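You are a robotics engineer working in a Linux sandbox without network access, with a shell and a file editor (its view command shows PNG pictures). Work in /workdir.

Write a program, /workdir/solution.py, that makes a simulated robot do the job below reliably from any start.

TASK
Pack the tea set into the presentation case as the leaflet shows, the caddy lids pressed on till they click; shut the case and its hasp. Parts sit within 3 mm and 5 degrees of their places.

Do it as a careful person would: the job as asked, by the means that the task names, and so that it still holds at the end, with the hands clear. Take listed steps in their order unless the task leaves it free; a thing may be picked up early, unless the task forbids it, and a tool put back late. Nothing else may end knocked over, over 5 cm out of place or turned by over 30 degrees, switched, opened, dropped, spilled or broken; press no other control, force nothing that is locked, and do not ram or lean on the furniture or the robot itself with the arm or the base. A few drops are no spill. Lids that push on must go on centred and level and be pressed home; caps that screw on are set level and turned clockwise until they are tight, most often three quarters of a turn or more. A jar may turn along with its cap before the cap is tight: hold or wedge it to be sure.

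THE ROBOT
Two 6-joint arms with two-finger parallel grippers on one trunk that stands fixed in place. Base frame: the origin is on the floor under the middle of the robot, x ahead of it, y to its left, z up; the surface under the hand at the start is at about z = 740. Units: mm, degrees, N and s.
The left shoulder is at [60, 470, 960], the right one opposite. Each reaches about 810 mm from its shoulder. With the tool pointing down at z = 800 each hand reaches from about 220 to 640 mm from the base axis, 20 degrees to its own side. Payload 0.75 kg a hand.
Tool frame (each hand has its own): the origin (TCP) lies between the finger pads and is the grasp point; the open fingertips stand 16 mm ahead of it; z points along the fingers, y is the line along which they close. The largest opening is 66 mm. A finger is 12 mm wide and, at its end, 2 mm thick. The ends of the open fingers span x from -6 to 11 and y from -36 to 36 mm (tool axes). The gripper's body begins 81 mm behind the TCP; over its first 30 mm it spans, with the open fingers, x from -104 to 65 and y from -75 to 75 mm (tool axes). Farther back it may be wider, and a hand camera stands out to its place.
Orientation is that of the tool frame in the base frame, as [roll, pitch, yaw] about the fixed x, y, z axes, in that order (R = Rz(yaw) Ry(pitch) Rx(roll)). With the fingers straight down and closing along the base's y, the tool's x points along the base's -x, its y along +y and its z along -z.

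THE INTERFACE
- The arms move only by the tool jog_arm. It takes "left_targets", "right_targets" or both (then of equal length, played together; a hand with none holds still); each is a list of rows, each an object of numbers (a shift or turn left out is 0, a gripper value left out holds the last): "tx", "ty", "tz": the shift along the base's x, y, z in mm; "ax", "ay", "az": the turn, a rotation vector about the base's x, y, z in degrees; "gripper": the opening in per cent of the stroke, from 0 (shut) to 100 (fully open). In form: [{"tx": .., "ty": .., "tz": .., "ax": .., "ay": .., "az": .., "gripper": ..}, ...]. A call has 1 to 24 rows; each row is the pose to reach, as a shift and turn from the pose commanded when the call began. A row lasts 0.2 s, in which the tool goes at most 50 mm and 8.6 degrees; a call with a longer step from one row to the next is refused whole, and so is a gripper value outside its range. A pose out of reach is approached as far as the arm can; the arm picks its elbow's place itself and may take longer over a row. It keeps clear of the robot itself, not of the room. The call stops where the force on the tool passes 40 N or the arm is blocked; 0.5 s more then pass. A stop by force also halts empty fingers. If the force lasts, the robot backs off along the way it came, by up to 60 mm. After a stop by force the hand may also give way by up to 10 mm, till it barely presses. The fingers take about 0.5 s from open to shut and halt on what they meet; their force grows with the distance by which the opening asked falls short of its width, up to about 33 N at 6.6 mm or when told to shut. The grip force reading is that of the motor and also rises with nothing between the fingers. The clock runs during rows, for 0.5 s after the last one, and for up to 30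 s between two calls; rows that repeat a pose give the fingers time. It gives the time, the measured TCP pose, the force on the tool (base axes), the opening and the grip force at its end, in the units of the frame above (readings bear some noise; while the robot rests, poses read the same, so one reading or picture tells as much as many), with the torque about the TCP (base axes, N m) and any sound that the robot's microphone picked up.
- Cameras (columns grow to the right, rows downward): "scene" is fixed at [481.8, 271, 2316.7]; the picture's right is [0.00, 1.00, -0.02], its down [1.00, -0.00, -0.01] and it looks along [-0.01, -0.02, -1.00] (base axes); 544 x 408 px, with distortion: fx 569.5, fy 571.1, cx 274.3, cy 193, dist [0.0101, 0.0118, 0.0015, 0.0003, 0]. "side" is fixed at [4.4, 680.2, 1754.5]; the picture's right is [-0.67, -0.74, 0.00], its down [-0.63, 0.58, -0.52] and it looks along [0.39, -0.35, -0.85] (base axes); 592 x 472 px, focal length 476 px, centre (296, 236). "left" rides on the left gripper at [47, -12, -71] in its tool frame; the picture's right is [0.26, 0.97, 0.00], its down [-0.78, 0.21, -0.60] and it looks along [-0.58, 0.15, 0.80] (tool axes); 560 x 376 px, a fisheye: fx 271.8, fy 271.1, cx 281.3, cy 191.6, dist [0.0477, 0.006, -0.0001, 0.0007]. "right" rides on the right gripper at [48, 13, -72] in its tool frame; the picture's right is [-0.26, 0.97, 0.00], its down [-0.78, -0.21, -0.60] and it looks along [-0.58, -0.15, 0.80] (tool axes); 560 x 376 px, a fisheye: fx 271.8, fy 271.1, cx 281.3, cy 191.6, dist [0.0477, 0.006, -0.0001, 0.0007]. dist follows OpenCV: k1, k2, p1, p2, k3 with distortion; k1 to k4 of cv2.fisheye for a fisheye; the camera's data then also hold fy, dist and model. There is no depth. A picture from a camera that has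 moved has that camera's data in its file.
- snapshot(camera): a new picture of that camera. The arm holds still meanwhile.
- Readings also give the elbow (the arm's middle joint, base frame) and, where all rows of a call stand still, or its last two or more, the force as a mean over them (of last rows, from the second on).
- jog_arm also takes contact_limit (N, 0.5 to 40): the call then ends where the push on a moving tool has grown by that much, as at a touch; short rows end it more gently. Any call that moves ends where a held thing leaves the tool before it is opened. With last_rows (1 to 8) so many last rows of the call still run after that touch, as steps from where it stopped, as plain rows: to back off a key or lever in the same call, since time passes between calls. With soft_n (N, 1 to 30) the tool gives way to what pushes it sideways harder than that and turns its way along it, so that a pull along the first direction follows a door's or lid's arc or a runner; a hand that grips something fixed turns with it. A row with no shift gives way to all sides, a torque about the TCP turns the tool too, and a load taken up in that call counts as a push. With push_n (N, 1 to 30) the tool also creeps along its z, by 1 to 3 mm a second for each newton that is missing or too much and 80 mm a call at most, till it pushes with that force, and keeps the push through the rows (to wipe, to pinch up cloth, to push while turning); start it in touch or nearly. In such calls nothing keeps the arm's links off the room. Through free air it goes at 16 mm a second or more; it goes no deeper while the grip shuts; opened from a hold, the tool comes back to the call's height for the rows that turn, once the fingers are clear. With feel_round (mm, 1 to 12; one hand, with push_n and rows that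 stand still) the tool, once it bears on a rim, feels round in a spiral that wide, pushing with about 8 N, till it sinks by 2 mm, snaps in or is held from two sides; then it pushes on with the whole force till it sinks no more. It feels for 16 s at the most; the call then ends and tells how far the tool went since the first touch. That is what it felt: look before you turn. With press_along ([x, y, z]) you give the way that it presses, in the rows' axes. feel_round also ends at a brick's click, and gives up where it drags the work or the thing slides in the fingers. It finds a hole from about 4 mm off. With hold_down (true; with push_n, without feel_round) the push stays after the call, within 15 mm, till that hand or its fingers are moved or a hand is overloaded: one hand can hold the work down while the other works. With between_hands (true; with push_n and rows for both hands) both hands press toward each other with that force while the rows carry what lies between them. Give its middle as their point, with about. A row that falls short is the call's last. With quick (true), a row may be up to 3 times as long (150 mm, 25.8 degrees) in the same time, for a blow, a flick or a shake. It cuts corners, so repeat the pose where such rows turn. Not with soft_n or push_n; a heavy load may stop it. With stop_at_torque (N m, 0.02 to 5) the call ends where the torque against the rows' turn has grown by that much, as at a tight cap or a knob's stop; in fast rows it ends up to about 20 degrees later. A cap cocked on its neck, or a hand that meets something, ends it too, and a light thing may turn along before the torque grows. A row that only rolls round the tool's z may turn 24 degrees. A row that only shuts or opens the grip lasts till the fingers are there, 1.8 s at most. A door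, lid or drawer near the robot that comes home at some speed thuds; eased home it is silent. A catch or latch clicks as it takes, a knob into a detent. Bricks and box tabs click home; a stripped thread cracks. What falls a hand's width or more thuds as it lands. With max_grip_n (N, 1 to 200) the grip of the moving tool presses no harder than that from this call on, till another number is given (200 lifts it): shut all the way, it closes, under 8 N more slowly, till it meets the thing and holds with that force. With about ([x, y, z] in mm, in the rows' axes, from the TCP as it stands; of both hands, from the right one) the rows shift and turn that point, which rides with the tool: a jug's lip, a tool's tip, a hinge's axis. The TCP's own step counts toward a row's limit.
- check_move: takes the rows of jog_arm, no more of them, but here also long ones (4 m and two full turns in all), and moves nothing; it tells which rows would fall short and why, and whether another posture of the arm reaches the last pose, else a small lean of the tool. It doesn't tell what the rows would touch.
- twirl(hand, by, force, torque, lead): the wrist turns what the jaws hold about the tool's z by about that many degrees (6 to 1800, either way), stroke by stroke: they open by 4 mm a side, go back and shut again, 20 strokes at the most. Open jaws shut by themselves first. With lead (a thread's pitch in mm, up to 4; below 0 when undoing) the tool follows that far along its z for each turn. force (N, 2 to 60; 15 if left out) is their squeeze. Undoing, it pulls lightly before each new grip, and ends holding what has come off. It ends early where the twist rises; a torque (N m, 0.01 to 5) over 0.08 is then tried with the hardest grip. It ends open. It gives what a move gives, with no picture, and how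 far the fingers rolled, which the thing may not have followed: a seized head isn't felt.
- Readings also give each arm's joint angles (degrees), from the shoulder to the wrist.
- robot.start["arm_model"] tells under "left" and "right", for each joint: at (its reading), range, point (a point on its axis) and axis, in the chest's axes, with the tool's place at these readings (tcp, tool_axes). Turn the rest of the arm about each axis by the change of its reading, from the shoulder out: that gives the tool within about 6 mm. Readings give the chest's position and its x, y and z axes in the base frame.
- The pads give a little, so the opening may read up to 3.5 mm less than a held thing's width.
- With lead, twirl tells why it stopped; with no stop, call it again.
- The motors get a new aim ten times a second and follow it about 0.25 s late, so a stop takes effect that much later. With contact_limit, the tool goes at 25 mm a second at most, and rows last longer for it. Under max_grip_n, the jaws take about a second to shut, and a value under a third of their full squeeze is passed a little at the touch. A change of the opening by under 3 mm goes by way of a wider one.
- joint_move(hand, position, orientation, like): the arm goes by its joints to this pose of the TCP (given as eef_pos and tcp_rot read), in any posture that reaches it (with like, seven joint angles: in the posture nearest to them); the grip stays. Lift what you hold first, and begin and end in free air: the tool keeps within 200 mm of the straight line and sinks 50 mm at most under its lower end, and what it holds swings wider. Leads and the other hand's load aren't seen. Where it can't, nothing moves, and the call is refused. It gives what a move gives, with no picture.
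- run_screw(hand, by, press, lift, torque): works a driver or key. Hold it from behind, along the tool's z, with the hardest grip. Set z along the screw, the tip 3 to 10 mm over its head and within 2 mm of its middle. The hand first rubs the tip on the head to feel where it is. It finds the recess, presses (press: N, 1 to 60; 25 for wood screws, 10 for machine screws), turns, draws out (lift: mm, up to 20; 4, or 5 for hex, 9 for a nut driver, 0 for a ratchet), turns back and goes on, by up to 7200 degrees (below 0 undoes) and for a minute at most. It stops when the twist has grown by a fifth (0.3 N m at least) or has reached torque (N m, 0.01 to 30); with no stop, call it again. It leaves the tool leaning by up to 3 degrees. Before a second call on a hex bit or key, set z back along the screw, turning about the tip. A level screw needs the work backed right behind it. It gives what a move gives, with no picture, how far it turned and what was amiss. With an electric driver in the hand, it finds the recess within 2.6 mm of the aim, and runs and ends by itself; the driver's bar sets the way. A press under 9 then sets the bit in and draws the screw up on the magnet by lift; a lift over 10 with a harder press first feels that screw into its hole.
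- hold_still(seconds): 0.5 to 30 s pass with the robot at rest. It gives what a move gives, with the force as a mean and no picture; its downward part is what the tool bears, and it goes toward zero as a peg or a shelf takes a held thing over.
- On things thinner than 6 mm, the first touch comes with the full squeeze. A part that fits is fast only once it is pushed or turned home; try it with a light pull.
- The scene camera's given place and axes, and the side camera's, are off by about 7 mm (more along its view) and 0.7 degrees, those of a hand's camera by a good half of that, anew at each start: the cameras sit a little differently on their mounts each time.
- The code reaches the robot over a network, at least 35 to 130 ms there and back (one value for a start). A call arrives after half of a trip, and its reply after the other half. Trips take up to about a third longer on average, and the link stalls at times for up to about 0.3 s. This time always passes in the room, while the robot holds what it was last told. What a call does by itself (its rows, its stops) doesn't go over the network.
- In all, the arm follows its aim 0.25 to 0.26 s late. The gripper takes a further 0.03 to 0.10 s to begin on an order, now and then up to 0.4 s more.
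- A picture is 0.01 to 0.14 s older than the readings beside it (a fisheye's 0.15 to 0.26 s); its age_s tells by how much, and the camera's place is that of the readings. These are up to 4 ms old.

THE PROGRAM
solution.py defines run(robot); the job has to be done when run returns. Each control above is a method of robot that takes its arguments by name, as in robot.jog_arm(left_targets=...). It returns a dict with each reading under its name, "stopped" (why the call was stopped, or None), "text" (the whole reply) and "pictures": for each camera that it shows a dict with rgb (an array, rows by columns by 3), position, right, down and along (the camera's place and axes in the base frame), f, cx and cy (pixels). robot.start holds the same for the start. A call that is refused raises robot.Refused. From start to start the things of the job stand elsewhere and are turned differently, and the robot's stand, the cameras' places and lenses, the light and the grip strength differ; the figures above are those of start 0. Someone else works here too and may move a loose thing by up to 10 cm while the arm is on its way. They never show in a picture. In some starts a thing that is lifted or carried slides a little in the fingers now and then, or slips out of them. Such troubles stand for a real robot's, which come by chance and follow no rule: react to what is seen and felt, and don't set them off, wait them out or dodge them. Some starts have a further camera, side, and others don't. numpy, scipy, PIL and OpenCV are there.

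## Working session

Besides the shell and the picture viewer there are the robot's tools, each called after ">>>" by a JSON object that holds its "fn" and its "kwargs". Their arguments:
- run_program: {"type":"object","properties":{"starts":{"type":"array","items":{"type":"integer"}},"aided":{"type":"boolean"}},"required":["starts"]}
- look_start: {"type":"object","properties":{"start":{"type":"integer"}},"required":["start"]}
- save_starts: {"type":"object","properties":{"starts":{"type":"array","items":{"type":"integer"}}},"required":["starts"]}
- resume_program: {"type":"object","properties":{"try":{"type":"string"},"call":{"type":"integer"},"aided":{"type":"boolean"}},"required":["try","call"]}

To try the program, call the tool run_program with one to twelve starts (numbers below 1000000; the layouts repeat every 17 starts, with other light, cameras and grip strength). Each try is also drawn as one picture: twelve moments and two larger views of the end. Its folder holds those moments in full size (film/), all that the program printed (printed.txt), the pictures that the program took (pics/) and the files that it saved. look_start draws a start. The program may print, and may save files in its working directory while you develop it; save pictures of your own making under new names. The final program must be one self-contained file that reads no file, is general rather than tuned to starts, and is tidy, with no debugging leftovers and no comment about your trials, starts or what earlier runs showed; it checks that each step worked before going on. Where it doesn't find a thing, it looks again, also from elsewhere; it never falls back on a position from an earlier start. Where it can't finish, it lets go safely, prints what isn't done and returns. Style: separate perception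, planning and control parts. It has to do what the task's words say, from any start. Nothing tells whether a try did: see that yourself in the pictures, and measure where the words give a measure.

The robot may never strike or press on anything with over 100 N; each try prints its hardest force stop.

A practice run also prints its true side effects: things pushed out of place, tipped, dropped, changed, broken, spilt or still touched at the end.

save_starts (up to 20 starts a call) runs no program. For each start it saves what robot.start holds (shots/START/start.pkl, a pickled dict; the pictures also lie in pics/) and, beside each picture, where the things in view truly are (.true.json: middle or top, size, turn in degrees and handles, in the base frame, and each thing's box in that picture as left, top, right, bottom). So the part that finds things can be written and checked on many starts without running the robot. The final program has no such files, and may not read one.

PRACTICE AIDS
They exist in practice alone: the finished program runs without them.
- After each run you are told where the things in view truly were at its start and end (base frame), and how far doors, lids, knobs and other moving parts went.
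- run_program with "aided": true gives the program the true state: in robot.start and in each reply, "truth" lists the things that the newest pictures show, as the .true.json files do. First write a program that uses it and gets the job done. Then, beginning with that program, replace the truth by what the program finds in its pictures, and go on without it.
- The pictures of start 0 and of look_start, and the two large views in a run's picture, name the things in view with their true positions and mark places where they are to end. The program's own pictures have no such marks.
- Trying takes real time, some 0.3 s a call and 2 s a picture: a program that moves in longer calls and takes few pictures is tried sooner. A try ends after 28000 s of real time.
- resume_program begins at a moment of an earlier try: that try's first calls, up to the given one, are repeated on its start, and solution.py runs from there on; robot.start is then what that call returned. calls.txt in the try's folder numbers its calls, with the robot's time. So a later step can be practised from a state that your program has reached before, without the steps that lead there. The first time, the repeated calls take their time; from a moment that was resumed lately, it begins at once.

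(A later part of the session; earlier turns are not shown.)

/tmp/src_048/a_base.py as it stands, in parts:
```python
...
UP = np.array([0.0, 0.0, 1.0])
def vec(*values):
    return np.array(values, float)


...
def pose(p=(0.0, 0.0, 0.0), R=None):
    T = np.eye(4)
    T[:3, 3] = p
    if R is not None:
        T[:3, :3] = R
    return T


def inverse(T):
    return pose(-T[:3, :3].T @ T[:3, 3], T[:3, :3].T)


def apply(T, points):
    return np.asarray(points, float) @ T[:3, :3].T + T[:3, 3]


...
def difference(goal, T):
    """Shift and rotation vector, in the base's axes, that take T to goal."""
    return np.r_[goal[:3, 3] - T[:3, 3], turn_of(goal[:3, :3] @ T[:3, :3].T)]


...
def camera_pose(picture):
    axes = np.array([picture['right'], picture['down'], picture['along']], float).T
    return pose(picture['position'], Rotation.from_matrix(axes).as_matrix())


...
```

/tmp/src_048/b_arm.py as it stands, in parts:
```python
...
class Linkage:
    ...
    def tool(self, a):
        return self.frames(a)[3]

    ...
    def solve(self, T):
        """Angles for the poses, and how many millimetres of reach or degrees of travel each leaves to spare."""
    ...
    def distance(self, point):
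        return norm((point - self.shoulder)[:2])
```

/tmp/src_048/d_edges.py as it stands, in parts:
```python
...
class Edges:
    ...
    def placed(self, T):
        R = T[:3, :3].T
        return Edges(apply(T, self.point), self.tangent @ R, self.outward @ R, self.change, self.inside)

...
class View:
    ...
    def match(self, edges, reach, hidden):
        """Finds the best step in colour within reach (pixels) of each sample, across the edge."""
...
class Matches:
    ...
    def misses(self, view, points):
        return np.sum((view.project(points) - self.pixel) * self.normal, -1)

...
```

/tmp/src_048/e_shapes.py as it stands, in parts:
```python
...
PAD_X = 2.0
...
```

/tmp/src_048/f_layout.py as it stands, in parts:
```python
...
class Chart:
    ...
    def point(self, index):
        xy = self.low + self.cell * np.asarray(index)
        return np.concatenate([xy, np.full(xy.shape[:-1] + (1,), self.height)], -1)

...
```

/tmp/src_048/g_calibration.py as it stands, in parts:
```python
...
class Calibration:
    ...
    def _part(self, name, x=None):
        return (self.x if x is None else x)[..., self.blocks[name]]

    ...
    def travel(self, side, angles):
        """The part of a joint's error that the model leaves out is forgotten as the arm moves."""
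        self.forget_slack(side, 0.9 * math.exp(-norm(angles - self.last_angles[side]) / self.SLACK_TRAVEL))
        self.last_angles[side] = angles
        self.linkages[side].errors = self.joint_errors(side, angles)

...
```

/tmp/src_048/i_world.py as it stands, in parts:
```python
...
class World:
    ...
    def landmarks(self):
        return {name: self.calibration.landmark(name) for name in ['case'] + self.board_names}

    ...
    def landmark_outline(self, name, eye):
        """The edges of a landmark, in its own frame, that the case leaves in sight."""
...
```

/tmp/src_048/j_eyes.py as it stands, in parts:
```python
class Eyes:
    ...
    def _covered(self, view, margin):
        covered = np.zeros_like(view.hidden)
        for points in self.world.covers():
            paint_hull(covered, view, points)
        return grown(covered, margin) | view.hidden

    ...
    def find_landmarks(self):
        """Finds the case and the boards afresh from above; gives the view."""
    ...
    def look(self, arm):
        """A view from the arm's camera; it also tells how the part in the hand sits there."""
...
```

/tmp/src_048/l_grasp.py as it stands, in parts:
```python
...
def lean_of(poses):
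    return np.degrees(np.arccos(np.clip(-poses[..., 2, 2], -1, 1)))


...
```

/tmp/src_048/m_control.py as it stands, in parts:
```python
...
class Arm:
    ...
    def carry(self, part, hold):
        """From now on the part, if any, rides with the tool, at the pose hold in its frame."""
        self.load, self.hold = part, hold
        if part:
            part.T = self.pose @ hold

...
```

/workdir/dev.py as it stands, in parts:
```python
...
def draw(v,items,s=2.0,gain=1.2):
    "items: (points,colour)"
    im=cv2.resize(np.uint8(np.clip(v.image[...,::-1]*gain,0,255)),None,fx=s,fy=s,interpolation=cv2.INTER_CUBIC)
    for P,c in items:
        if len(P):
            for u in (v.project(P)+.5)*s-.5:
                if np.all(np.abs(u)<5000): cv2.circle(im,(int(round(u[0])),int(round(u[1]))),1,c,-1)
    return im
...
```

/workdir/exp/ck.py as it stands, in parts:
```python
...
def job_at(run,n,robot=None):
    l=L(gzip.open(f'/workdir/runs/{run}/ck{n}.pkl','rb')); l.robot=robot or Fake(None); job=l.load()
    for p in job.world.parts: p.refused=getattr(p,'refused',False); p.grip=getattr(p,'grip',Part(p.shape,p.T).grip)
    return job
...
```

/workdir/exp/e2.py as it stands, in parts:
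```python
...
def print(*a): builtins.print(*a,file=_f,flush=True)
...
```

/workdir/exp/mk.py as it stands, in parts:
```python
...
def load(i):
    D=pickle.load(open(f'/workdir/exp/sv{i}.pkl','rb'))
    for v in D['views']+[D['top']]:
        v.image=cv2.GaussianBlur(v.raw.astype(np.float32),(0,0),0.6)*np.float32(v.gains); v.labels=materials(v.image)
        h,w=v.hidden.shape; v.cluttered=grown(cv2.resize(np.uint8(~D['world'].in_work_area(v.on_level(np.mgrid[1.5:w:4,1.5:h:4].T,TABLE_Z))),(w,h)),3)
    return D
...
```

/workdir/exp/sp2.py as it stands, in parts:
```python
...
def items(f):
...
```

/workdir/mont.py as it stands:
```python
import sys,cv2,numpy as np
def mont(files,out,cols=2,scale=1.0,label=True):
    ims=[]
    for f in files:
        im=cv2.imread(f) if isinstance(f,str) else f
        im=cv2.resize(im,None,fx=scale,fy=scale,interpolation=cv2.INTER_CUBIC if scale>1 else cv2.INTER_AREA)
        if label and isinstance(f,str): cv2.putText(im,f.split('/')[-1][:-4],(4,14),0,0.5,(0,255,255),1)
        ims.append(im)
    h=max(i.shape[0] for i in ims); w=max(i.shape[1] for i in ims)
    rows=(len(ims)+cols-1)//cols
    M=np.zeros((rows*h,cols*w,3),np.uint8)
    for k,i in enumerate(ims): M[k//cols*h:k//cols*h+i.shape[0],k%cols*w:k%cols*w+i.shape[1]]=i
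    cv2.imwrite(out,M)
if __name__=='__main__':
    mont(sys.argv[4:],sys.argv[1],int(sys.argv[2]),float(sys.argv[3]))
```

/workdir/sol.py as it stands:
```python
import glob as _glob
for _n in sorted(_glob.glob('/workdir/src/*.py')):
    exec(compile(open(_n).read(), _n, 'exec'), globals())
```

```bash
cd /workdir; cat src/m_control.py src/j_track.py; sed -n 1,169p src/e_shapes.py
```

```text
# ======================================================================
# Control: moving a soft arm accurately
# ======================================================================

ROW_KEYS = ('tx', 'ty', 'tz', 'ax', 'ay', 'az')
CREEP = (10.0, 4.0)


class Drive:
    """A Kalman filter on how an arm trails its command: by gravity, by a dead band against its motion, and by a drift.

    The commanded pose itself is never read, so a shift of it and a turn about its own axes are estimated too.
    """
    OFFSET, SAG, BAND, DRIFT = (slice(i, i + 6) for i in range(0, 24, 6))
    NOISE, WANDER = vec(0.12, 0.1, 0.12, 0.14, 0.15, 0.2), vec(0.05, 0.14, 0.12, 0.1, 0.1, 0.08)

    def __init__(self, linkage, angles):
        self.linkage = linkage
        sags, sag_spreads = vec(0, -0.8, -0.55, -0.4, -0.2, 0), vec(0, 0.12, 0.15, 0.6, 0.5, 0)
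        bands, band_spreads = vec(0.11, 0.68, 0.43, 0.09, 0.12, 0.18), vec(0.03, 0.08, 0.06, 0.04, 0.04, 0.05)
        self.x = np.r_[np.zeros(6), sags, bands, np.zeros(6)]
        self.P = np.diag(np.r_[np.zeros(6), sag_spreads, band_spreads, self.WANDER] ** 2)
        self.command = None
        self.restart(angles)

    def restart(self, angles):
        """Guesses the command afresh from where the arm rests."""
        self.command = self.linkage.tool(angles + self.lag(angles, 0.0))
        self.P[self.OFFSET], self.P[:, self.OFFSET] = 0.0, 0.0
        self.P[self.OFFSET, self.OFFSET] = np.diag(vec(3.0, 3.0, 4.0, 0.8, 0.8, 0.4) ** 2)

    def terms(self, angles, lead):
        """The factors of the sags, the dead bands and the drifts in the joints' lags; lead is from -1 to 1."""
        loads = self.linkage.loads(angles)
        return loads, lead * (1 + vec(0, 0.8, 0.3, 0, 0, 0) * (np.abs(loads) - 1)), np.ones_like(loads)

    def lag(self, angles, lead):
        blocks = self.SAG, self.BAND, self.DRIFT
        return sum(term * self.x[block] for term, block in zip(self.terms(angles, lead), blocks))

    def wander(self, travel):
        keep = 0.97 * math.exp(-travel / 40.0)
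        self.x[self.DRIFT] *= keep
        self.P[self.DRIFT] *= keep
        self.P[:, self.DRIFT] *= keep
        self.P[self.DRIFT, self.DRIFT] += np.diag(self.WANDER ** 2 * (1 - keep ** 2))

    def _offset(self, step):
        return pose(self.command[:3, 3] + step[:3], self.command[:3, :3] @ turn(step[3:]))

    def learn(self, angles, lead, slid):
        """Takes in where the joints that slid came to rest."""
        steps = np.vstack([np.zeros(6), 0.01 * np.eye(6)])
        aims = self.linkage.solve(np.array([self._offset(step) for step in steps]))[0]
        H = np.hstack([(aims[0] - aims[1:]).T / 0.01] + [np.diag(term) for term in self.terms(angles, lead)])[slid]
        surprise = (aims[0] - angles - self.lag(angles, lead))[slid]
        S = H @ self.P @ H.T + np.diag(self.NOISE[slid] ** 2)
        S *= max(1.0, surprise @ np.linalg.solve(S, surprise) / 20.0)
        gain = self.P @ H.T @ np.linalg.inv(S)
        self.x += gain @ surprise
        self.P -= gain @ H @ self.P
        self.command = self._offset(self.x[self.OFFSET])
        self.x[self.OFFSET] = 0.0


class Arm:
    """Takes a tool to true poses."""

    def __init__(self, robot, side, calibration):
        self.robot, self.side, self.calibration = robot, side, calibration
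        self.linkage = calibration.linkages[side]
        self.load, self.hold, self.clicked = None, None, False
        self.shunned = []  # poses to which it has failed to get
        self.take(robot.start)
        self.drive = Drive(self.linkage, self.angles)

    def take(self, reading):
        self.angles = self.linkage.solve(read_pose(reading, self.side))[0]
        self.gap = reading[self.side + '_finger_gap']
        self.force = np.array(reading[self.side + '_force'], float)  #DEV
        self.calibration.travel(self.side, self.angles)
        self.carry(self.load, self.hold)

    def carry(self, part, hold):
        """From now on the part, if any, rides with the tool, at the pose hold in its frame."""
        self.load, self.hold = part, hold
        if part:
            part.T = self.pose @ hold

    def balls(self, gap=0.0):
        """The hand, with the fingers at least so wide, and its load, as balls in the tool's frame."""
        balls = hand_balls(max(self.gap, gap))
        if self.load:
            points = apply(self.hold, np.vstack(self.load.shape.hulls))
            balls = np.vstack([balls, np.c_[points, np.zeros(len(points))]])
        return balls

    @property
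    def pose(self):
        return self.calibration.tool(self.side, self.angles)

    def send(self, commands, **options):
        """Plays commanded poses; gap sets the fingers' opening (mm) from the first row on."""
        gap = options.pop('gap', None)
        extra = {} if gap is None else {'gripper': float(np.clip(100.0 * gap / FULL_GAP, 0.0, 100.0))}
        commands = [T for a, b in zip([self.drive.command] + commands, commands) for T in between(a, b, 48.0, 8.3)]
        for first in range(0, len(commands), 24):
            chunk, begin = commands[first:first + 24], self.angles
            rows = [dict(zip(ROW_KEYS, difference(T, self.drive.command).tolist()), **extra) for T in chunk]
            try:
                reply = self.robot.jog_arm(**{self.side + '_targets': rows}, **options)
            except self.robot.Refused as refusal:
                raise Trouble('a move was refused: %s' % refusal)
            self.take(reply)
            self.clicked |= any(sound in (reply.get('heard') or '') for sound in ('snap', 'click'))
            self.drive.command = chunk[-1]
            self.drive.wander(norm(self.angles - begin))
            if reply['stopped'] or 'out of reach' in reply['text']:
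                self.drive.restart(self.angles)
            if reply['stopped']:
                break
        if self.load and gap is None and self.gap < self.load.grip.width - 7.0:
            raise Lost(self.load, 'has slipped out of the fingers')
        return reply

    def follow(self, path, pace=(36.0, 7.0), free=True, rest=1, **options):
        """Moves through true poses. Only a free move, which touches nothing, tells how the joints trail."""
        path = [T for a, b in zip([self.pose] + list(path), path) for T in between(a, b, *pace)]
        goals = self.calibration.angles_for(self.side, np.array(path))[0]
        begin, leads = self.angles, [np.zeros(6)]
        for step in np.diff(np.vstack([begin, goals]), axis=0):
            leads.append(np.clip(leads[-1] + 14.0 * step, -1.0, 1.0))
        aims = np.clip(goals + self.drive.lag(goals, np.array(leads[1:])), *(self.linkage.limits + [0.2, -0.2]).T)
        commands = list(self.linkage.tool(aims))
        reply = self.send(commands + commands[-1:] * rest, **options)
        slid = (np.abs(leads[-1]) > 0.95) & (np.abs(self.angles - begin) > 0.06)
        if free and not reply['stopped'] and 'out of reach' not in reply['text'] and slid.any():
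            self.drive.learn(self.angles, leads[-1], slid)
        return reply

    def miss(self, T, point=(0.0, 0.0, 0.0)):
        """How far a point of the tool is from where it is with the tool at T."""
        return apply(self.pose, point) - apply(T, point)

    def height_over(self, seat):
        """How far the load's foot is above where it is with the tool at the seat."""
        return self.miss(seat, self.hold[:3, 3])[2]

    def settle(self, T, tolerance, point=(0.0, 0.0, 0.0), tries=4):
        """Corrects the pose till the point is within the tolerance, or twice that in height."""
        for _ in range(tries):
            if norm(self.miss(T, point) * vec(1, 1, 0.5)) < tolerance:
                break
            self.follow([T], rest=2)
        return norm(self.miss(T, point) * vec(1, 1, 0.5))

    def reach_in(self, goal, clear):
        """Lines up so far clear of a pose and creeps to it along the tool's axis; tells whether it got there."""
        self.settle(backed_off(goal, clear), 1.5)
        self.follow([goal], CREEP, rest=2)
        say('   reached', self.miss(goal))  #DEV
        arrived = norm(self.miss(goal)) < 7.0 and self.settle(goal, 1.6, tries=2) < 3.5
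        self.relax()
        return arrived

    def relax(self):
        """Takes the strain off the joints, so that the tool neither presses nor creeps on."""
        self.follow([self.pose], free=False)

    def descend(self, seat, height):
        """Lowers the load toward a height over its seat; gives the height to which it has got."""
        self.follow([shifted(seat, UP * height)], (4.0, 4.0) if self.height_over(seat) < height + 14.0 else CREEP,
                    free=False, rest=2)
        say('   lowered', self.miss(seat, self.hold[:3, 3]), 'aim %.1f' % height)  #DEV
        return self.height_over(seat)

    def back_off(self, distance=HOVER):
        self.follow([backed_off(self.pose, min(20.0, distance)), backed_off(self.pose, distance)], (20.0, 6.0), rest=2)

    def set_gap(self, gap, **options):
        return self.send([self.drive.command], gap=gap, **options)


# ======================================================================
# Perception: a known part in one close view
# ======================================================================

SEATED, ASKEW = spread(3, 3, 0.6, 1.2, 1.2, 6), spread(4, 4, 3, 5, 5, 6)


def trimmed(part, sights):
    """The part; the teapot turned a little, till its spout and handle cover what is least tinted in the pictures."""
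    def merit(angle):
        total, T = -0.17 * abs(angle), part.T @ pose(R=turn_z(angle))
        for view, hidden in sights:
            edges = TEAPOT.tubes(apply(inverse(T), view.eye)).placed(T)
            uv = view.project(edges.point + vec(-1.2, 1.2)[:, None, None] * edges.outward)
            level = np.log(sample(view.image, uv) + 3)
            inner, outer = np.minimum(np.linalg.norm(level[..., ::2] - level[..., 1:2], axis=-1), 0.45)
            total += (outer - inner) @ (sample(hidden, uv, 1, cv2.INTER_NEAREST) == 0).all(0)
        return total

    if part.shape is TEAPOT:
        part.T = part.T @ pose(R=turn_z(max(range(-20, 21), key=merit)))
    return part


def see_again(world, view, part, reach=14.0):
    """The part as the view shows it, within reach of where it was and resting as it did."""
    shape, shifts = part.shape, disc(reach, 1.5)
    sights = [(view, world.hidden_at(view, part.middle, [part]))]
    turns = [0.0] if shape is not SCOOP and abs(part.T[2, 2]) > 0.9 else [0.0, -9.0, 9.0]
    prior = spread(8, 8, 0.7, 0.02, 0.02, 10) if abs(part.T[2, 2]) > 0.9999 else LYING_TILTED
    starts = [(part.T, prior)]
    for angle in turns:
        T = turned_about(part.T, part.middle, turn_z(angle))
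        starts.append((shifted(T, shifts[contrast(shape.core, T, sights, shifts).argmax()]), prior))
    return trimmed(swivelled(best_rest(shape, starts, sights), sights), sights)


def see_packed(world, views, part, place):
    """The part as the views show it: seated at its place, unless they show plainly that it is caught above it."""
    sights = [(view, world.hidden_at(view, part.top, [part] + world.beneath(place))) for view in views]
    seated, shifts = world.seated(part, place), disc(6.0, 1.5)
    backdrop = CHINA if part.shape in (POT_LID, SIEVE) else 0

    def fitted(lift, prior, search):
        shape = Sunk(part.shape, place.sunk + 1.0 - lift if place.sunk else -1.0, backdrop)
        T = shifted(seated, UP * lift)
        if search:
            T = shifted(T, shifts[contrast(shape, T, sights, shifts).argmax()])
        seen = best_rest(shape, [(T, prior)], sights)
        return Part(part.shape, seen.T, seen.merit)

    fits = [fitted(0.0, SEATED, False), fitted(0.0, SEATED, True)]
    fits += [fitted(lift, ASKEW, lift > 0) for lift in np.linspace(0.0, place.entry, 2 + int(place.entry / 9.0))]
    handicaps = [0.0, 0.04] + [0.13] * (len(fits) - 2)
    best = fits[np.argmax([fit.merit - handicap for fit, handicap in zip(fits, handicaps)])]
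    if place.base and not has_its_top(best, views):
        best.merit = 0.0
    return trimmed(best, sights)


def has_its_top(part, views):
    """Whether the middle of a round part's top is of its material, which tells it from the rim of what bears it."""
    shape = part.shape
    points = apply(part.T, Edges.circle(UP * (shape.height - 3.0), 0.5 * shape.profile[-1, 0], ANY_CHANGE, 12).point)
    shares = [view.holds(view.project(points), shape.skins[-1]).mean() for view in views if view.shows(points).all()]
    return max(shares, default=1.0) > 0.2


def see_in_hand(view, tool, part, hold):
    """The part as the view shows it between the fingers; hold is the pose that it should have in the tool's frame."""
    shape, T, sights = part.shape, tool @ hold, [(view, view.hidden)]
    pad = apply(T, UP * part.grip.height)
    at_pad = np.kron(np.eye(2), tool[:3, :3].T)
    at_pad[:3, 3:] = tool[:3, :3].T @ np.radians(np.cross(np.eye(3), pad - T[:3, 3])).T
    prior = at_pad.T @ spread(2, 0.6, 2, 2, 5, 3) @ at_pad
    best = Part(shape, T, 0.4)
    for shift, reaches in ((0.0, ()), (2.0, ()), (-2.0, ()), (0.0, (14, 10))):
        fit = refine(shape.outline, sights, shifted(T, shift * T[:3, 2]), prior, reaches + (6, 4, 3, 2), T)
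        if fit.support > best.merit + 0.02 * (abs(shift) + len(reaches)):
            best = Part(shape, fit.T, fit.support)
    shifts, least = disc(18.0, 1.8)[:, [0, 2, 1]] @ tool[:3, :3].T, best.merit + 0.15
    for angle in sorted(range(-84, 85, 12), key=abs):
        if best.merit > SURE:
            break
        start = turned_about(T, pad, turn(angle * tool[:3, 1]))
        start = shifted(start, shifts[contrast(shape, start, sights, shifts).argmax()])
        fit = refine(shape.outline, sights, start, prior, (9, 6, 4, 3, 2))
        if fit.support > max(best.merit, least):
            best = Part(shape, fit.T, fit.support)
    return trimmed(best, sights)


def see_hasp(world, view):
    """The hasp's angle as the view shows it, and its shift from where it should be; or None."""
    brass = np.uint8((view.image @ np.float32(YELLOWER) > 0.2 * view.image[..., 1] + 2.0) & (view.hidden == 0))
    contours = cv2.findContours(brass, cv2.RETR_EXTERNAL, cv2.CHAIN_APPROX_SIMPLE)[0]
    patches = [np.float32(cv2.convexHull(contour)[:, 0]) for contour in contours if cv2.contourArea(contour) > 300]
    best = (0.5, None)
    for angle in range(-40, 91, 2):
        corners = apply(world.case @ hasp_pose(world.lid_angle, angle), HASP_PLATE)
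        plate, middle = np.float32(view.project(corners)), corners.mean(0)
        for patch in patches:
            here, there = centroid(plate), centroid(patch)
            shift = (view.rays(there) - view.rays(here)) * norm(middle - view.eye)
            common = cv2.intersectConvexConvex(plate + np.float32(there - here), patch)[0]
            merit = common / (cv2.contourArea(plate) + cv2.contourArea(patch) - common) - 0.02 * norm(shift)
            if merit > best[0]:
                best = (merit, (angle, shift))
    say('   hasp', best)  #DEV
    return best[1]


def centroid(polygon):
    moments = cv2.moments(polygon)
    return vec(moments['m10'], moments['m01']) / (moments['m00'] + 1e-9)

# ======================================================================
# Shapes: the case, the boards and the hand
# ======================================================================

TABLE_Z, TABLE_NEAR = 740.0, 210.0  # the table's height; how far its near edge lies before the middle of the boards
BOARD_HALF, BOARD_THICK = vec(165.0, 130.0), 8.0

# The case's frame lies on the table under its middle: x from the teapot to the caddies, y toward the hinge.
CASE_HALF, CASE_INNER, CASE_TOP, INSERT_TOP = vec(163.0, 103.0), vec(155.8, 95.8), 44.0, 39.8
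WELLS = {'teapot': (-89.0, 51.8, 31.6, 31.0), 'pitcher': (12.2, 51.8, 27.5, 28.0),
         'red caddy': (73.2, 51.8, 22.2, 28.0), 'green caddy': (125.3, 51.8, 22.2, 28.0),
         'saucer 1': (-111.0, -25.3, 29.4, 8.0), 'saucer 2': (-37.0, -25.3, 29.4, 8.0),
         'saucer 3': (37.0, -25.3, 29.4, 8.0), 'saucer 4': (111.0, -25.3, 29.4, 8.0)}
TEAPOT_SLOT, TEAPOT_SLOT_HALF = (-149.0, -33.0), 8.3
SCOOP_SLOT, SCOOP_SLOT_DEPTH = (-92.0, -63.0), 7.5
HINGE, LID_OPEN, LID_DEPTH, LID_HOLLOW = vec(0.0, 106.0, 45.0), 100.0, 45.0, 35.0
HASP_HINGE, HASP_LENGTH, HASP_HALF = vec(0.0, -105.5, 61.5), 40.0, 13.0


def box_points(low, high, steps=1):
    """Corners of a box, with further points along its edges."""
    t = np.linspace(0, 1, steps + 1)
    grid = np.stack(np.meshgrid(t, t, t, indexing='ij'), -1).reshape(-1, 3)
    return low + grid[np.sum((grid == 0) | (grid == 1), 1) >= 2] * (np.asarray(high) - low)


def box_distance(points, low, high):
    d = np.maximum(low - points, points - high)
    return np.linalg.norm(np.maximum(d, 0.0), axis=-1) + np.minimum(d.max(-1), 0.0)


def crosses_box(T, box, eyes, points, margin=0.0):
    """For each eye and point, whether the line between them runs through the box."""
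    a, b = apply(inverse(T), eyes)[..., None, :], apply(inverse(T), points)
    d = b - a + 1e-9
    first, second = (box[0] - margin - a) / d, (box[1] + margin - a) / d
    enter, leave = np.minimum(first, second).max(-1), np.maximum(first, second).min(-1)
    return (enter < leave) & (leave > 0) & (enter < 1)


CASE_BOX = (vec(-CASE_HALF[0], -CASE_HALF[1], 0.0), vec(*CASE_HALF, CASE_TOP))
LID_BOX = (vec(-CASE_HALF[0], -CASE_HALF[1], CASE_TOP), vec(*CASE_HALF, CASE_TOP + LID_DEPTH))
HASP_PLATE = HASP_HINGE + np.array([(x, y, 0.0) for x, y in (
    (-HASP_HALF, 2.0), (HASP_HALF, 2.0), (HASP_HALF, -HASP_LENGTH), (-HASP_HALF, -HASP_LENGTH))])
HASP_BOX = (HASP_HINGE - vec(HASP_HALF, HASP_LENGTH, 5.0), HASP_HINGE + vec(HASP_HALF, 0.0, 3.0))


def case_distance(points):
    hollow = box_distance(points, vec(*-CASE_INNER, INSERT_TOP), vec(*CASE_INNER, 200.0))
    return np.maximum(box_distance(points, *CASE_BOX), -hollow)


def lid_distance(points):
    hollow = box_distance(points, vec(*-CASE_INNER, -200.0), vec(*CASE_INNER, CASE_TOP + LID_HOLLOW))
    return np.minimum(np.maximum(box_distance(points, *LID_BOX), -hollow), box_distance(points, *HASP_BOX))


def board_distance(points):
    return box_distance(points, vec(*-BOARD_HALF, -20.0), vec(*BOARD_HALF, BOARD_THICK))


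def lid_pose(angle):
    """Takes points of the shut lid, in the case's frame, to their places with the lid open by that angle."""
    return turned_about(pose(), HINGE, turn([-angle, 0.0, 0.0]))


def hasp_pose(lid_angle, angle):
    """The same for points of the hasp, which sticks out at an angle of 0 and is shut at 90."""
    return lid_pose(lid_angle) @ turned_about(pose(), HASP_HINGE, turn([angle, 0.0, 0.0]))


def case_outline(eye, filled):
    """The edges of the case's lower half that show from the eye; filled names the wells that hold their parts."""
    pieces = []

    def line(a, b, outward, change, count):
        pieces.append(Edges.line(a, b, outward, change, count))

    for axis in (0, 1):
        for sign in (1, -1):
            n = np.eye(3)[axis] * sign
            half = np.eye(3)[1 - axis] * (CASE_INNER[1 - axis] - 6)
            inner, outer = n * CASE_INNER[axis], n * CASE_HALF[axis]
            lining = inner + UP * (INSERT_TOP if eye @ n < CASE_INNER[axis] else CASE_TOP)
            line(lining - half, lining + half, n, -YELLOWER, 24)
            if axis == 0 or sign < 0:
                outline = outer + UP * (CASE_TOP if eye @ n < CASE_HALF[axis] else 0.0)
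                line(outline - half, outline + half, n, -BLUER, 24)
    for name, (x, y, radius, depth) in WELLS.items():
        centre = vec(x, y, INSERT_TOP)
        rim = Edges.circle(centre, radius, YELLOWER if name in filled else BRIGHTER, 28)
        whole = (np.abs(rim.outward[:, 1]) > 0.35) | (name != 'teapot')
        facing = np.sum((eye - rim.point) * rim.outward, 1) < 0
        pieces.append(rim[whole & (~facing if name in filled else facing | (depth > 12))])
    y = WELLS['teapot'][1]
    for x, inward in zip(TEAPOT_SLOT, (1, -1)):
        line(vec(x, y - 5, INSERT_TOP), vec(x, y + 5, INSERT_TOP), vec(-inward, 0, 0), BRIGHTER, 3)
        for sign in (1, -1):
            a = vec(x + 2 * inward, y + sign * TEAPOT_SLOT_HALF, INSERT_TOP)
            line(a, a + vec(20 * inward, 0, 0), vec(0, sign, 0), BRIGHTER, 4)
    return Edges.join(pieces)


def slab_outline(eye, half_size, height, change):
    pieces = []
    for axis in (0, 1):
        for sign in (1, -1):
            n = np.eye(3)[axis] * sign
            half = np.eye(3)[1 - axis] * (half_size[1 - axis] - 4)
            middle = n * half_size[axis] + UP * (height if eye @ n < half_size[axis] else 0.0)
            pieces.append(Edges.line(middle - half, middle + half, n, change, 30))
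    return Edges.join(pieces)


def shut_case_outline(eye):
    return slab_outline(eye, CASE_HALF, CASE_TOP + LID_DEPTH, -BLUER)


def board_outline(eye):
    return slab_outline(eye, BOARD_HALF, BOARD_THICK, -YELLOWER)


# Corners of a finger as its camera sees it, in tool axes, with y counted outward from the pad's face.
FULL_GAP = 66.0
FINGER_FAR_TIP, FINGER_NEAR_TIP, FINGER_OUTER_TIP = vec(-1.2, 0.05, 15.9), vec(6.1, 0.1, 15.9), vec(8.6, 2.35, 15.9)
FINGER_FAR_ROOT, FINGER_OUTER_ROOT = vec(-19.3, 5.0, -35.0), vec(14.8, 15.0, -14.0)
WINDOW_APEX, WINDOW_FAR, WINDOW_NEAR = vec(2.5, 1.8, -1.5), vec(-10.0, 5.3, -38.0), vec(5.55, 3.4, -17.0)
FINGER_SILHOUETTE = np.array([FINGER_FAR_TIP, FINGER_NEAR_TIP, FINGER_OUTER_TIP, (16.0, 17.5, -20.0),
                              (16.0, 34.0, -24.0), (20.0, 42.0, -36.0), (20.0, 60.0, -70.0),
                              (0.0, 60.0, -110.0), (-40.0, 0.0, -110.0), (-30.0, 2.0, -62.0), FINGER_FAR_ROOT])

# Sections of a finger (z, least and most x, inner and outer y), and boxes of the hand's body.
FINGER_SECTIONS = np.array([(16, -1.2, 8.6, 0, 2.4), (8, -4.5, 10, 0.3, 5), (0, -7.5, 11, 0.5, 8),
                            (-10, -12, 13.5, 1, 12), (-21, -17.5, 16, 2, 16), (-33, -24, 19, 3, 20),
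                            (-46, -31, 22, 4, 25), (-64, -23, 17, 4, 25)])
HAND_BOXES = [((-22, -77, -97), (18, 77, -74), 7), ((-120, -24, -138), (-66, 24, -95), 2),
              ((18, -25, -90), (60, 25, -70), 2), ((-45, -25, -135), (12, 25, -97), 1)]
HAND_BOUNDS = (-125, -80, -240), (65, 80, 20)
PAD_X = 2.0


def on_finger(points, sign, gap):
    return points * vec(1, sign, 1) + vec(0, sign * gap / 2, 0)


def finger_outline(gap):
    pieces = []
    for sign in (1, -1):
        for a, b, begin, end, outward, count in (
                (FINGER_FAR_TIP, FINGER_FAR_ROOT, 0.08, 0.9, (-1, -sign, 0), 24),
                (FINGER_FAR_TIP, FINGER_NEAR_TIP, 0.15, 0.85, (0, -sign, 1), 8),
                (FINGER_OUTER_TIP, FINGER_OUTER_ROOT, 0.06, 1.2, (1, sign, 0), 20),
                (WINDOW_APEX, WINDOW_FAR, 0.1, 1.0, (-1, 0, 0), 16),
                (WINDOW_APEX, WINDOW_NEAR, 0.2, 0.9, (1, 0, 0), 10)):
            a, b = on_finger(a, sign, gap), on_finger(b, sign, gap)
            pieces.append(Edges.line(a + begin * (b - a), a + end * (b - a), outward, BRIGHTER, count))
    return Edges.join(pieces)


def hand_balls(gap):
    """Points on the hand with the room (mm) that each needs."""
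    finger = np.array([(x, y, z, 0.06 * (16 - z)) for z, low, high, inner, outer in FINGER_SECTIONS
                       for x, y in ((low, inner), (high, inner), (low, outer), (high, outer))])
    balls = [np.c_[on_finger(finger[:, :3], sign, gap), finger[:, 3]] for sign in (1, -1)]
    for low, high, steps in HAND_BOXES:
        balls.append([(x, y, z, 7.0) for x in np.linspace(low[0], high[0], 2 + (steps == 2))
                      for y in np.linspace(low[1], high[1], steps + 1) for z in (low[2], high[2])])
    return np.vstack(balls + [[(-8, 0, -150, 48), (0, 0, -200, 48)]])
```

```bash
cd /workdir; ls runs/049_start108/*.pkl | tr '\n' ' '; grep checkpoint runs/049_start108/log.txt | tail -4
cat > exp/cl.py <<'E'
"pictures of a clean run, fed to a job from a dev run of the same start"
from ck import *
from mont import mont
def picture(run,n):
    f=glob.glob(f'/workdir/runs/{run}/pics/{n:03d}_*.png')[0]
    return f.split('_')[-1][:-4], dict(json.load(open(f[:-3]+'json')),rgb=cv2.imread(f)[...,::-1].copy())
def feed(job,run,n,gap=None):
    cam,p=picture(run,n); rig=job.rig; rig.robot.o={'pictures':{cam:p}}
    if cam=='scene': return rig.eyes.find_landmarks()
    arm=rig.arms[cam=='right']
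    arm.angles=arm.linkage.solve(camera_pose(p)@inverse(rig.calibration.base[cam]))[0]; rig.calibration.travel(cam,arm.angles)
    if gap: arm.gap=gap
    arm.carry(arm.load,arm.hold)
    v=rig.eyes.look(arm); print(n,cam,v.support,v.astray); return v
def show_fit(job,v,s=1.0,reach=3):
    W=job.world; cov=job.rig.eyes._covered(v,4); items=[]
    for name,T in W.landmarks().items():
        e=W.landmark_outline(name,apply(inverse(T),v.eye)).placed(T); m=v.match(e,reach,cov); P=e.point[m.visible]
        if len(P):
            miss=m.misses(v,P); ok=m.found&(np.abs(miss)<.9); items+=[(P[ok],(0,255,0)),(P[~ok],(0,0,255))]
    return draw(v,items,s)
E
cat > /tmp/t.py <<'E'
from cl import *
job=job_at('049_start108',223); R='048_start108'; W=job.world; arm=job.rig.arms[0]
lid=[p for p in W.parts if p.shape is GREEN_LID][0]
ims=[]
for sc,ns,n in ((306,(313,316,318),328),(331,(338,341,343),350),(353,(360,363,365),373)):
    arm.carry(None,None)
    feed(job,R,sc)
    for k in ns: feed(job,R,k,55)
    cam,p=picture(R,n); a=arm.linkage.solve(camera_pose(p)@inverse(job.rig.calibration.base[cam]))[0]; T=job.rig.calibration.tool('left',a)
    hold=inverse(T)@pose(apply(T,vec(PAD_X,0,lid.grip.depth))-UP*lid.grip.height); arm.carry(lid,hold)
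    v=feed(job,R,n,lid.grip.width-1.5); print(lid.merit); ims.append(show_fit(job,v,1.4))
mont(ims,'v/a.png',2,1)
E
cat py; ./py /tmp/t.py
```

```text
runs/049_start108/calls.pkl runs/049_start108/ck0.pkl runs/049_start108/ck112.pkl runs/049_start108/ck132.pkl runs/049_start108/ck156.pkl runs/049_start108/ck178.pkl runs/049_start108/ck199.pkl runs/049_start108/ck221.pkl runs/049_start108/ck245.pkl runs/049_start108/ck32.pkl runs/049_start108/ck48.pkl runs/049_start108/ck69.pkl runs/049_start108/ck91.pkl == checkpoint 199 packing the red lid t 339.7 cpu 34
== checkpoint 221 packing the green lid t 372.8 cpu 35
== checkpoint 245 packing the saucer 1 t 413.1 cpu 36
== checkpoint 245 end t 413.1 cpu 36
#!/bin/bash
OMP_NUM_THREADS=1 OPENBLAS_NUM_THREADS=1 PYTHONPATH=/workdir:/workdir/exp:$PYTHONPATH exec python3 "$@"Traceback (most recent call last):
  File "/tmp/t.py", line 2, in <module>
    job=job_at('049_start108',223); R='048_start108'; W=job.world; arm=job.rig.arms[0]
  File "/workdir/exp/ck.py", line 12, in job_at
    l=L(gzip.open(f'/workdir/runs/{run}/ck{n}.pkl','rb')); l.robot=robot or Fake(None); job=l.load()
        ~~~~~~~~~^^^^^^^^^^^^^^^^^^^^^^^^^^^^^^^^^^^^^^^
    binary_file = GzipFile(filename, gz_mode, compresslevel)
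    fileobj = self.myfileobj = builtins.open(filename, mode or 'rb')
                               ~~~~~~~~~~~~~^^^^^^^^^^^^^^^^^^^^^^^^
FileNotFoundError: [Errno 2] No such file or directory: '/workdir/runs/049_start108/ck223.pkl'
```

```bash
cd /workdir; sed -i 's/,223)/,221)/' /tmp/t.py; ./py /tmp/t.py
```

```text
313 left {'case': (np.float64(16.66054119582016), np.int64(20)), 'left board': (np.float64(69.94027024512707), np.int64(71))} []
316 left {'left board': (np.float64(30.46518820186398), np.int64(31))} []
318 left {'left board': (np.float64(23.764940241990693), np.int64(24))} []
328 left {'case': (np.float64(6.143475503421141), np.int64(61)), 'right board': (np.float64(1.2032985015995552), np.int64(25))} ['case', 'right board']
0.833482119802203
338 left {'left board': (np.float64(30.661281675351283), np.int64(31))} []
341 left {'case': (np.float64(18.390437799072537), np.int64(20)), 'left board': (np.float64(74.8167988811907), np.int64(76))} []
343 left {'case': (np.float64(17.24759977654871), np.int64(21)), 'left board': (np.float64(63.52922393446994), np.int64(64))} []
350 left {'case': (np.float64(2.0176037430595395), np.int64(55)), 'right board': (np.float64(2.34335767821717), np.int64(21))} ['case', 'right board']
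0.8441439603789025
360 left {'case': (np.float64(16.09022275276949), np.int64(19)), 'left board': (np.float64(72.73451240049377), np.int64(74))} []
363 left {'left board': (np.float64(31.503005709140545), np.int64(32))} []
365 left {'left board': (np.float64(22.949836947286045), np.int64(23))} []
373 left {'case': (np.float64(3.8771224181392023), np.int64(58)), 'right board': (np.float64(3.344002429944262), np.int64(22))} ['case']
0.8197997630728499
```

View /workdir/v/a.png

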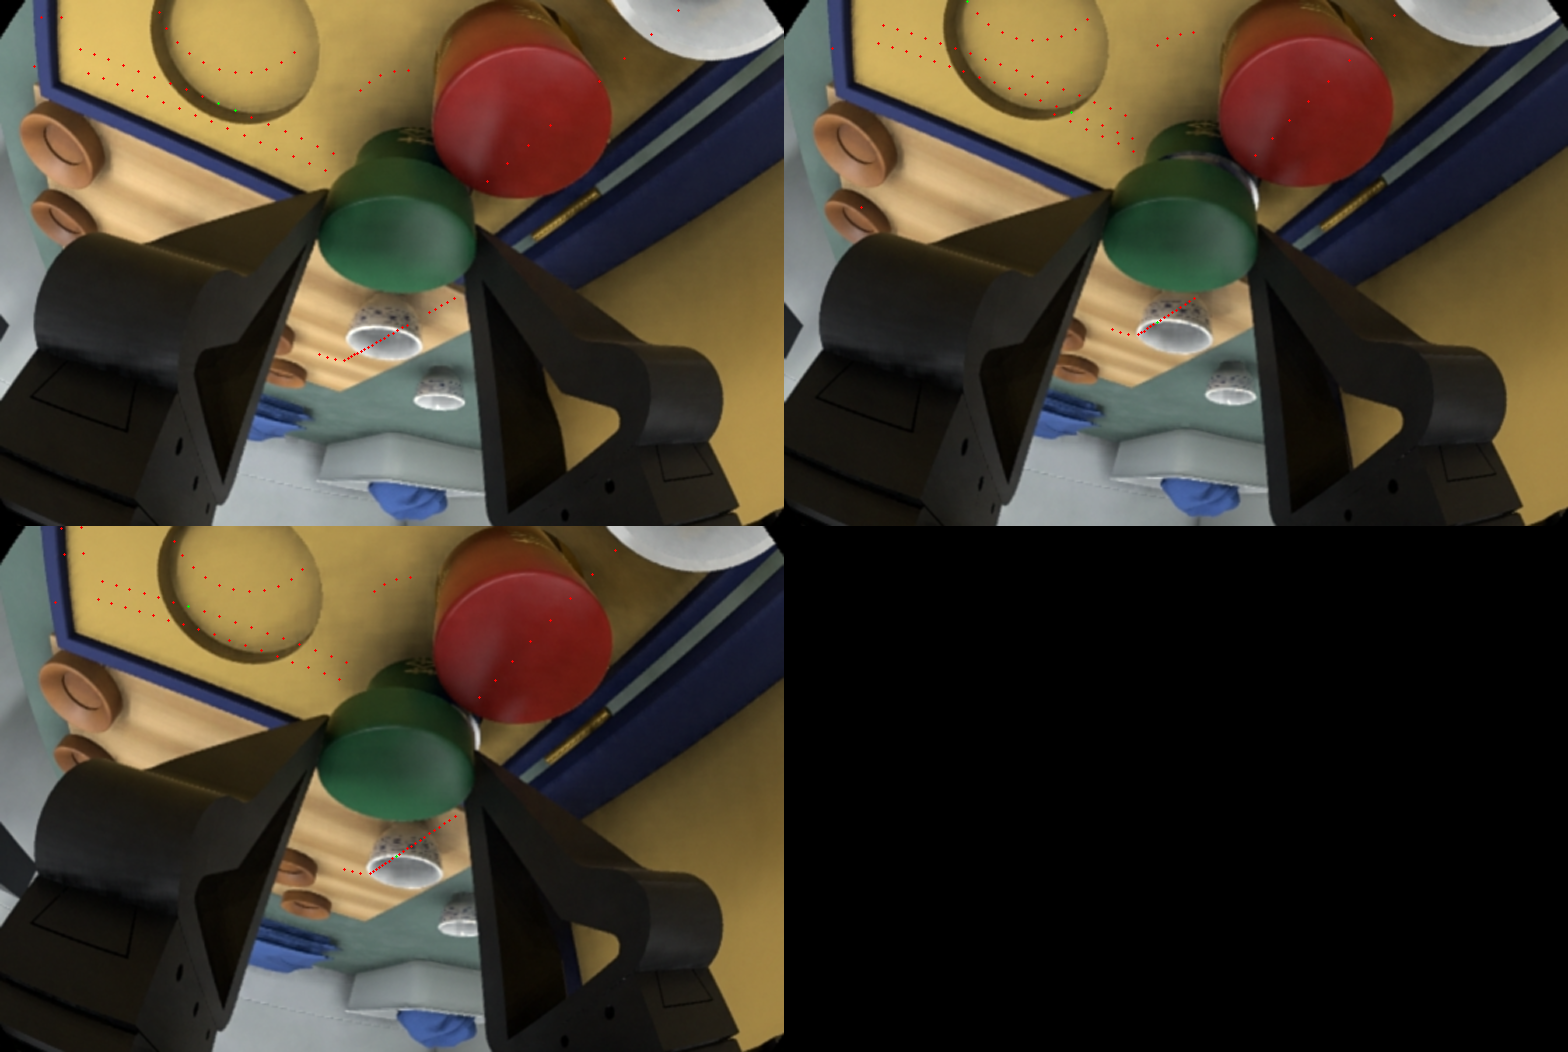

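```bash
cd /workdir; cat src/b_arm.py; cat > /tmp/t.py <<'E'
from cl import *
job=job_at('049_start108',221); R='048_start108'; W=job.world; arm=job.rig.arms[0]; C=job.rig.calibration
for n in (250,252,279,281,303,328,350,373):
    cam,p=picture(R,n); T=camera_pose(p)@inverse(C.base[cam]); a,sp=arm.linkage.solve(T)
    print(n,p['age_s'],a,'spare %.1f'%sp,'dist %.0f'%arm.linkage.distance(T[:3,3]),difference(arm.linkage.tool(a),T),'lean %.0f'%lean_of(T))
print(C._part(('left','joints')), arm.linkage.limits.T)
E
./py /tmp/t.py; sed -n 270,305p runs/048_start108/calls.txt | tr '\n' ';'
```

```text
# ======================================================================
# The arm's geometry
# ======================================================================

SIDES = ('left', 'right')
REAL_JOINTS = [0, 1, 3, 4, 5, 6]


def spin(axis, angles):
    """Rotation matrices about the y (1) or z (2) axis for an array of angles."""
    c, s = np.cos(np.radians(angles)), np.sin(np.radians(angles))
    R = np.zeros(np.shape(angles) + (3, 3))
    i, j = (axis + 1) % 3, (axis + 2) % 3
    R[..., axis, axis] = 1.0
    R[..., i, i], R[..., i, j], R[..., j, i], R[..., j, j] = c, -s, s, c
    return R


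class Linkage:
    """Kinematics of one arm. Its angles are waist, shoulder, elbow, forearm roll, wrist pitch and tool roll."""
    errors = np.zeros(6)  # how far the joints truly stand beyond what their motors read

    def __init__(self, start, side):
        model = start['arm_model'][side]
        point, at = np.array(model['point'], float), np.array(model['at'], float)
        self.side = side
        self.shoulder = point[1] + np.round(np.array(start['chest position'], float) / 5) * 5
        upper = point[3] - point[1]
        self.upper = norm(upper)
        self.bend = angle_between(upper, UP) * np.sign(upper[0]) - at[1]
        self.fore = norm(point[5] - point[3])
        self.hand = norm(np.array(model['tcp']) - point[5])
        mirror = np.sign(model['axis'][0][2])
        self.signs = vec(mirror, 1, 1, mirror, 1, mirror)
        self.limits = np.sort(np.array(model['range'], float)[REAL_JOINTS] * self.signs[:, None], 1)

    def angles(self, reading):
        return np.array(reading[self.side + '_joint angles'], float)[REAL_JOINTS] * self.signs

    def frames(self, a):
        """Elbow, wrist, the forearm's axes and the tool's pose."""
        waist = spin(2, a[..., 0])
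        elbow = self.shoulder + (waist @ spin(1, a[..., 1] + self.bend))[..., 2] * self.upper
        fore = waist @ spin(1, a[..., 1] + a[..., 2]) @ spin(2, a[..., 3])
        wrist = elbow + fore[..., 2] * self.fore
        T = np.zeros(a.shape[:-1] + (4, 4))
        T[..., :3, :3] = fore @ spin(1, a[..., 4]) @ spin(2, a[..., 5])
        T[..., :3, 3] = wrist + T[..., :3, 2] * self.hand
        T[..., 3, 3] = 1.0
        return elbow, wrist, fore, T

    def tool(self, a):
        return self.frames(a)[3]

    def balls(self, a):
        """For each row of angles, the middles of balls round the elbow's housing and the forearm; and their radii."""
        elbow, wrist = self.frames(a)[:2]
        waist = spin(2, a[:, 0])
        knee = self.shoulder + (waist @ spin(1, a[:, 1]))[..., 2] * self.upper * math.cos(math.radians(self.bend))
        forearm = elbow[:, None] + vec(0.0, 0.15, 0.35, 0.52, 0.68, 0.85)[:, None] * (wrist - elbow)[:, None]
        housing, across = np.hstack([knee[:, None], forearm[:, :2]]), 28.0 * waist[:, None, :, 1]
        return np.hstack([housing - across, housing + across, forearm[:, 2:]]), np.repeat([26.0, 34.0, 45.0], [6, 2, 2])

    def loads(self, a):
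        """How gravity loads each joint, in units of what it bears with its link level."""
        elbow, _, fore, T = self.frames(a)
        across = spin(2, a[..., 0])[..., 1]
        hand = np.cross(T[..., :3, 2], -UP)
        forearm = np.cross(fore[..., 2], -UP) + 0.4 * hand
        upper = np.cross(unit(elbow - self.shoulder), -UP) + 0.7 * forearm
        moments = [0 * hand, upper * across, forearm * across, hand * fore[..., 2], hand * fore[..., 1], 0 * hand]
        return np.stack(moments, -1).sum(-2)

    def solve(self, T):
        """Angles for the poses, and how many millimetres of reach or degrees of travel each leaves to spare."""
        d = T[..., :3, 3] - T[..., :3, 2] * self.hand - self.shoulder
        out, span = np.hypot(d[..., 0], d[..., 1]), np.linalg.norm(d, axis=-1)
        u, f = self.upper, self.fore
        lift = np.degrees(np.arccos(np.clip((u * u + span ** 2 - f * f) / (2 * u * span), -1, 1)))
        fold = np.degrees(np.arccos(np.clip((span ** 2 - u * u - f * f) / (2 * u * f), -1, 1)))
        waist = np.degrees(np.arctan2(d[..., 1], d[..., 0]))
        shoulder = np.degrees(np.arctan2(out, d[..., 2])) - lift - self.bend
        elbow = fold + self.bend
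        W = np.swapaxes(spin(2, waist) @ spin(1, shoulder + elbow), -1, -2) @ T[..., :3, :3]
        a = np.stack([waist, shoulder, elbow,
                      np.degrees(np.arctan2(W[..., 1, 2], W[..., 0, 2])),
                      np.degrees(np.arccos(np.clip(W[..., 2, 2], -1, 1))),
                      np.degrees(np.arctan2(W[..., 2, 1], -W[..., 2, 0]))], -1)
        travel = np.minimum(a - self.errors - self.limits[:, 0], self.limits[:, 1] - a + self.errors) - 0.5
        spare = np.minimum.reduce([u + f - span, 1.5 * travel.min(-1), a[..., 4] - 6.0,
                                   110.0 - np.abs(a[..., 3])])
        return a, spare

    def azimuth(self, point):
        return heading(point - self.shoulder)

    def distance(self, point):
        return norm((point - self.shoulder)[:2])

250 0.182 [-39.7  62.8  29.3 -16.6  69.7  35.5] spare 7.5 dist 659 [ 0.  0.  0. -0. -0.  0.] lean 24
252 0.193 [-39.7  63.3  30.6 -16.6  67.3  35.4] spare 8.7 dist 661 [ 0.  0.  0.  0. -0. -0.] lean 25
279 0.188 [-36.7  48.9  55.8 -15.1  56.1  30. ] spare 31.8 dist 624 [-0.  0. -0. -0. -0.  0.] lean 23
281 0.199 [-36.7  49.1  57.2 -15.2  54.2  30.4] spare 31.4 dist 623 [ 0. -0.  0. -0. -0.  0.] lean 24
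303 0.185 [-39.9  63.5  27.4 -15.3  71.3  32.6] spare 6.0 dist 658 [ 0. -0. -0.  0.  0. -0.] lean 23
328 0.208 [-39.6  64.9  24.4 -14.9  71.8  30. ] spare 4.0 dist 663 [ 0.  0. -0.  0.  0. -0.] lean 24
350 0.183 [-39.4  64.1  22.8 -15.6  72.6  31.5] spare 3.1 dist 667 [-0.  0.  0.  0.  0. -0.] lean 26
373 0.202 [-39.3  64.3  23.5 -16.3  73.1  34.8] spare 3.5 dist 663 [ 0. -0.  0.  0.  0.  0.] lean 25
[-1.   0.5 -0.2  4.2  1.6  1.6] [[-175. -104.    2. -175. -105. -175.]
 [ 175.   70.  178.  175.  126.  175.]]
270 461.4 s jog_arm;271 462.8 s jog_arm;272 463.7 s jog_arm;273 465.4 s jog_arm;274 465.5 s snapshot;275 471.0 s jog_arm;276 472.4 s jog_arm;277 472.4 s snapshot;278 473.8 s jog_arm;279 473.9 s snapshot;280 475.1 s jog_arm;281 476.6 s jog_arm;282 477.8 s jog_arm;283 478.7 s jog_arm;284 480.2 s jog_arm;285 481.5 s jog_arm;286 487.0 s jog_arm;287 489.2 s jog_arm;288 489.2 s snapshot;289 491.1 s jog_arm;290 495.9 s jog_arm;291 495.9 s snapshot;292 500.0 s jog_arm;293 500.1 s snapshot;294 501.5 s jog_arm;295 502.6 s jog_arm;296 503.6 s jog_arm;297 505.5 s jog_arm;298 505.6 s snapshot;299 511.2 s jog_arm;300 512.6 s jog_arm;301 512.6 s snapshot;302 514.0 s jog_arm;303 514.1 s snapshot;304 515.7 s jog_arm;305 516.7 s jog_arm;
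```

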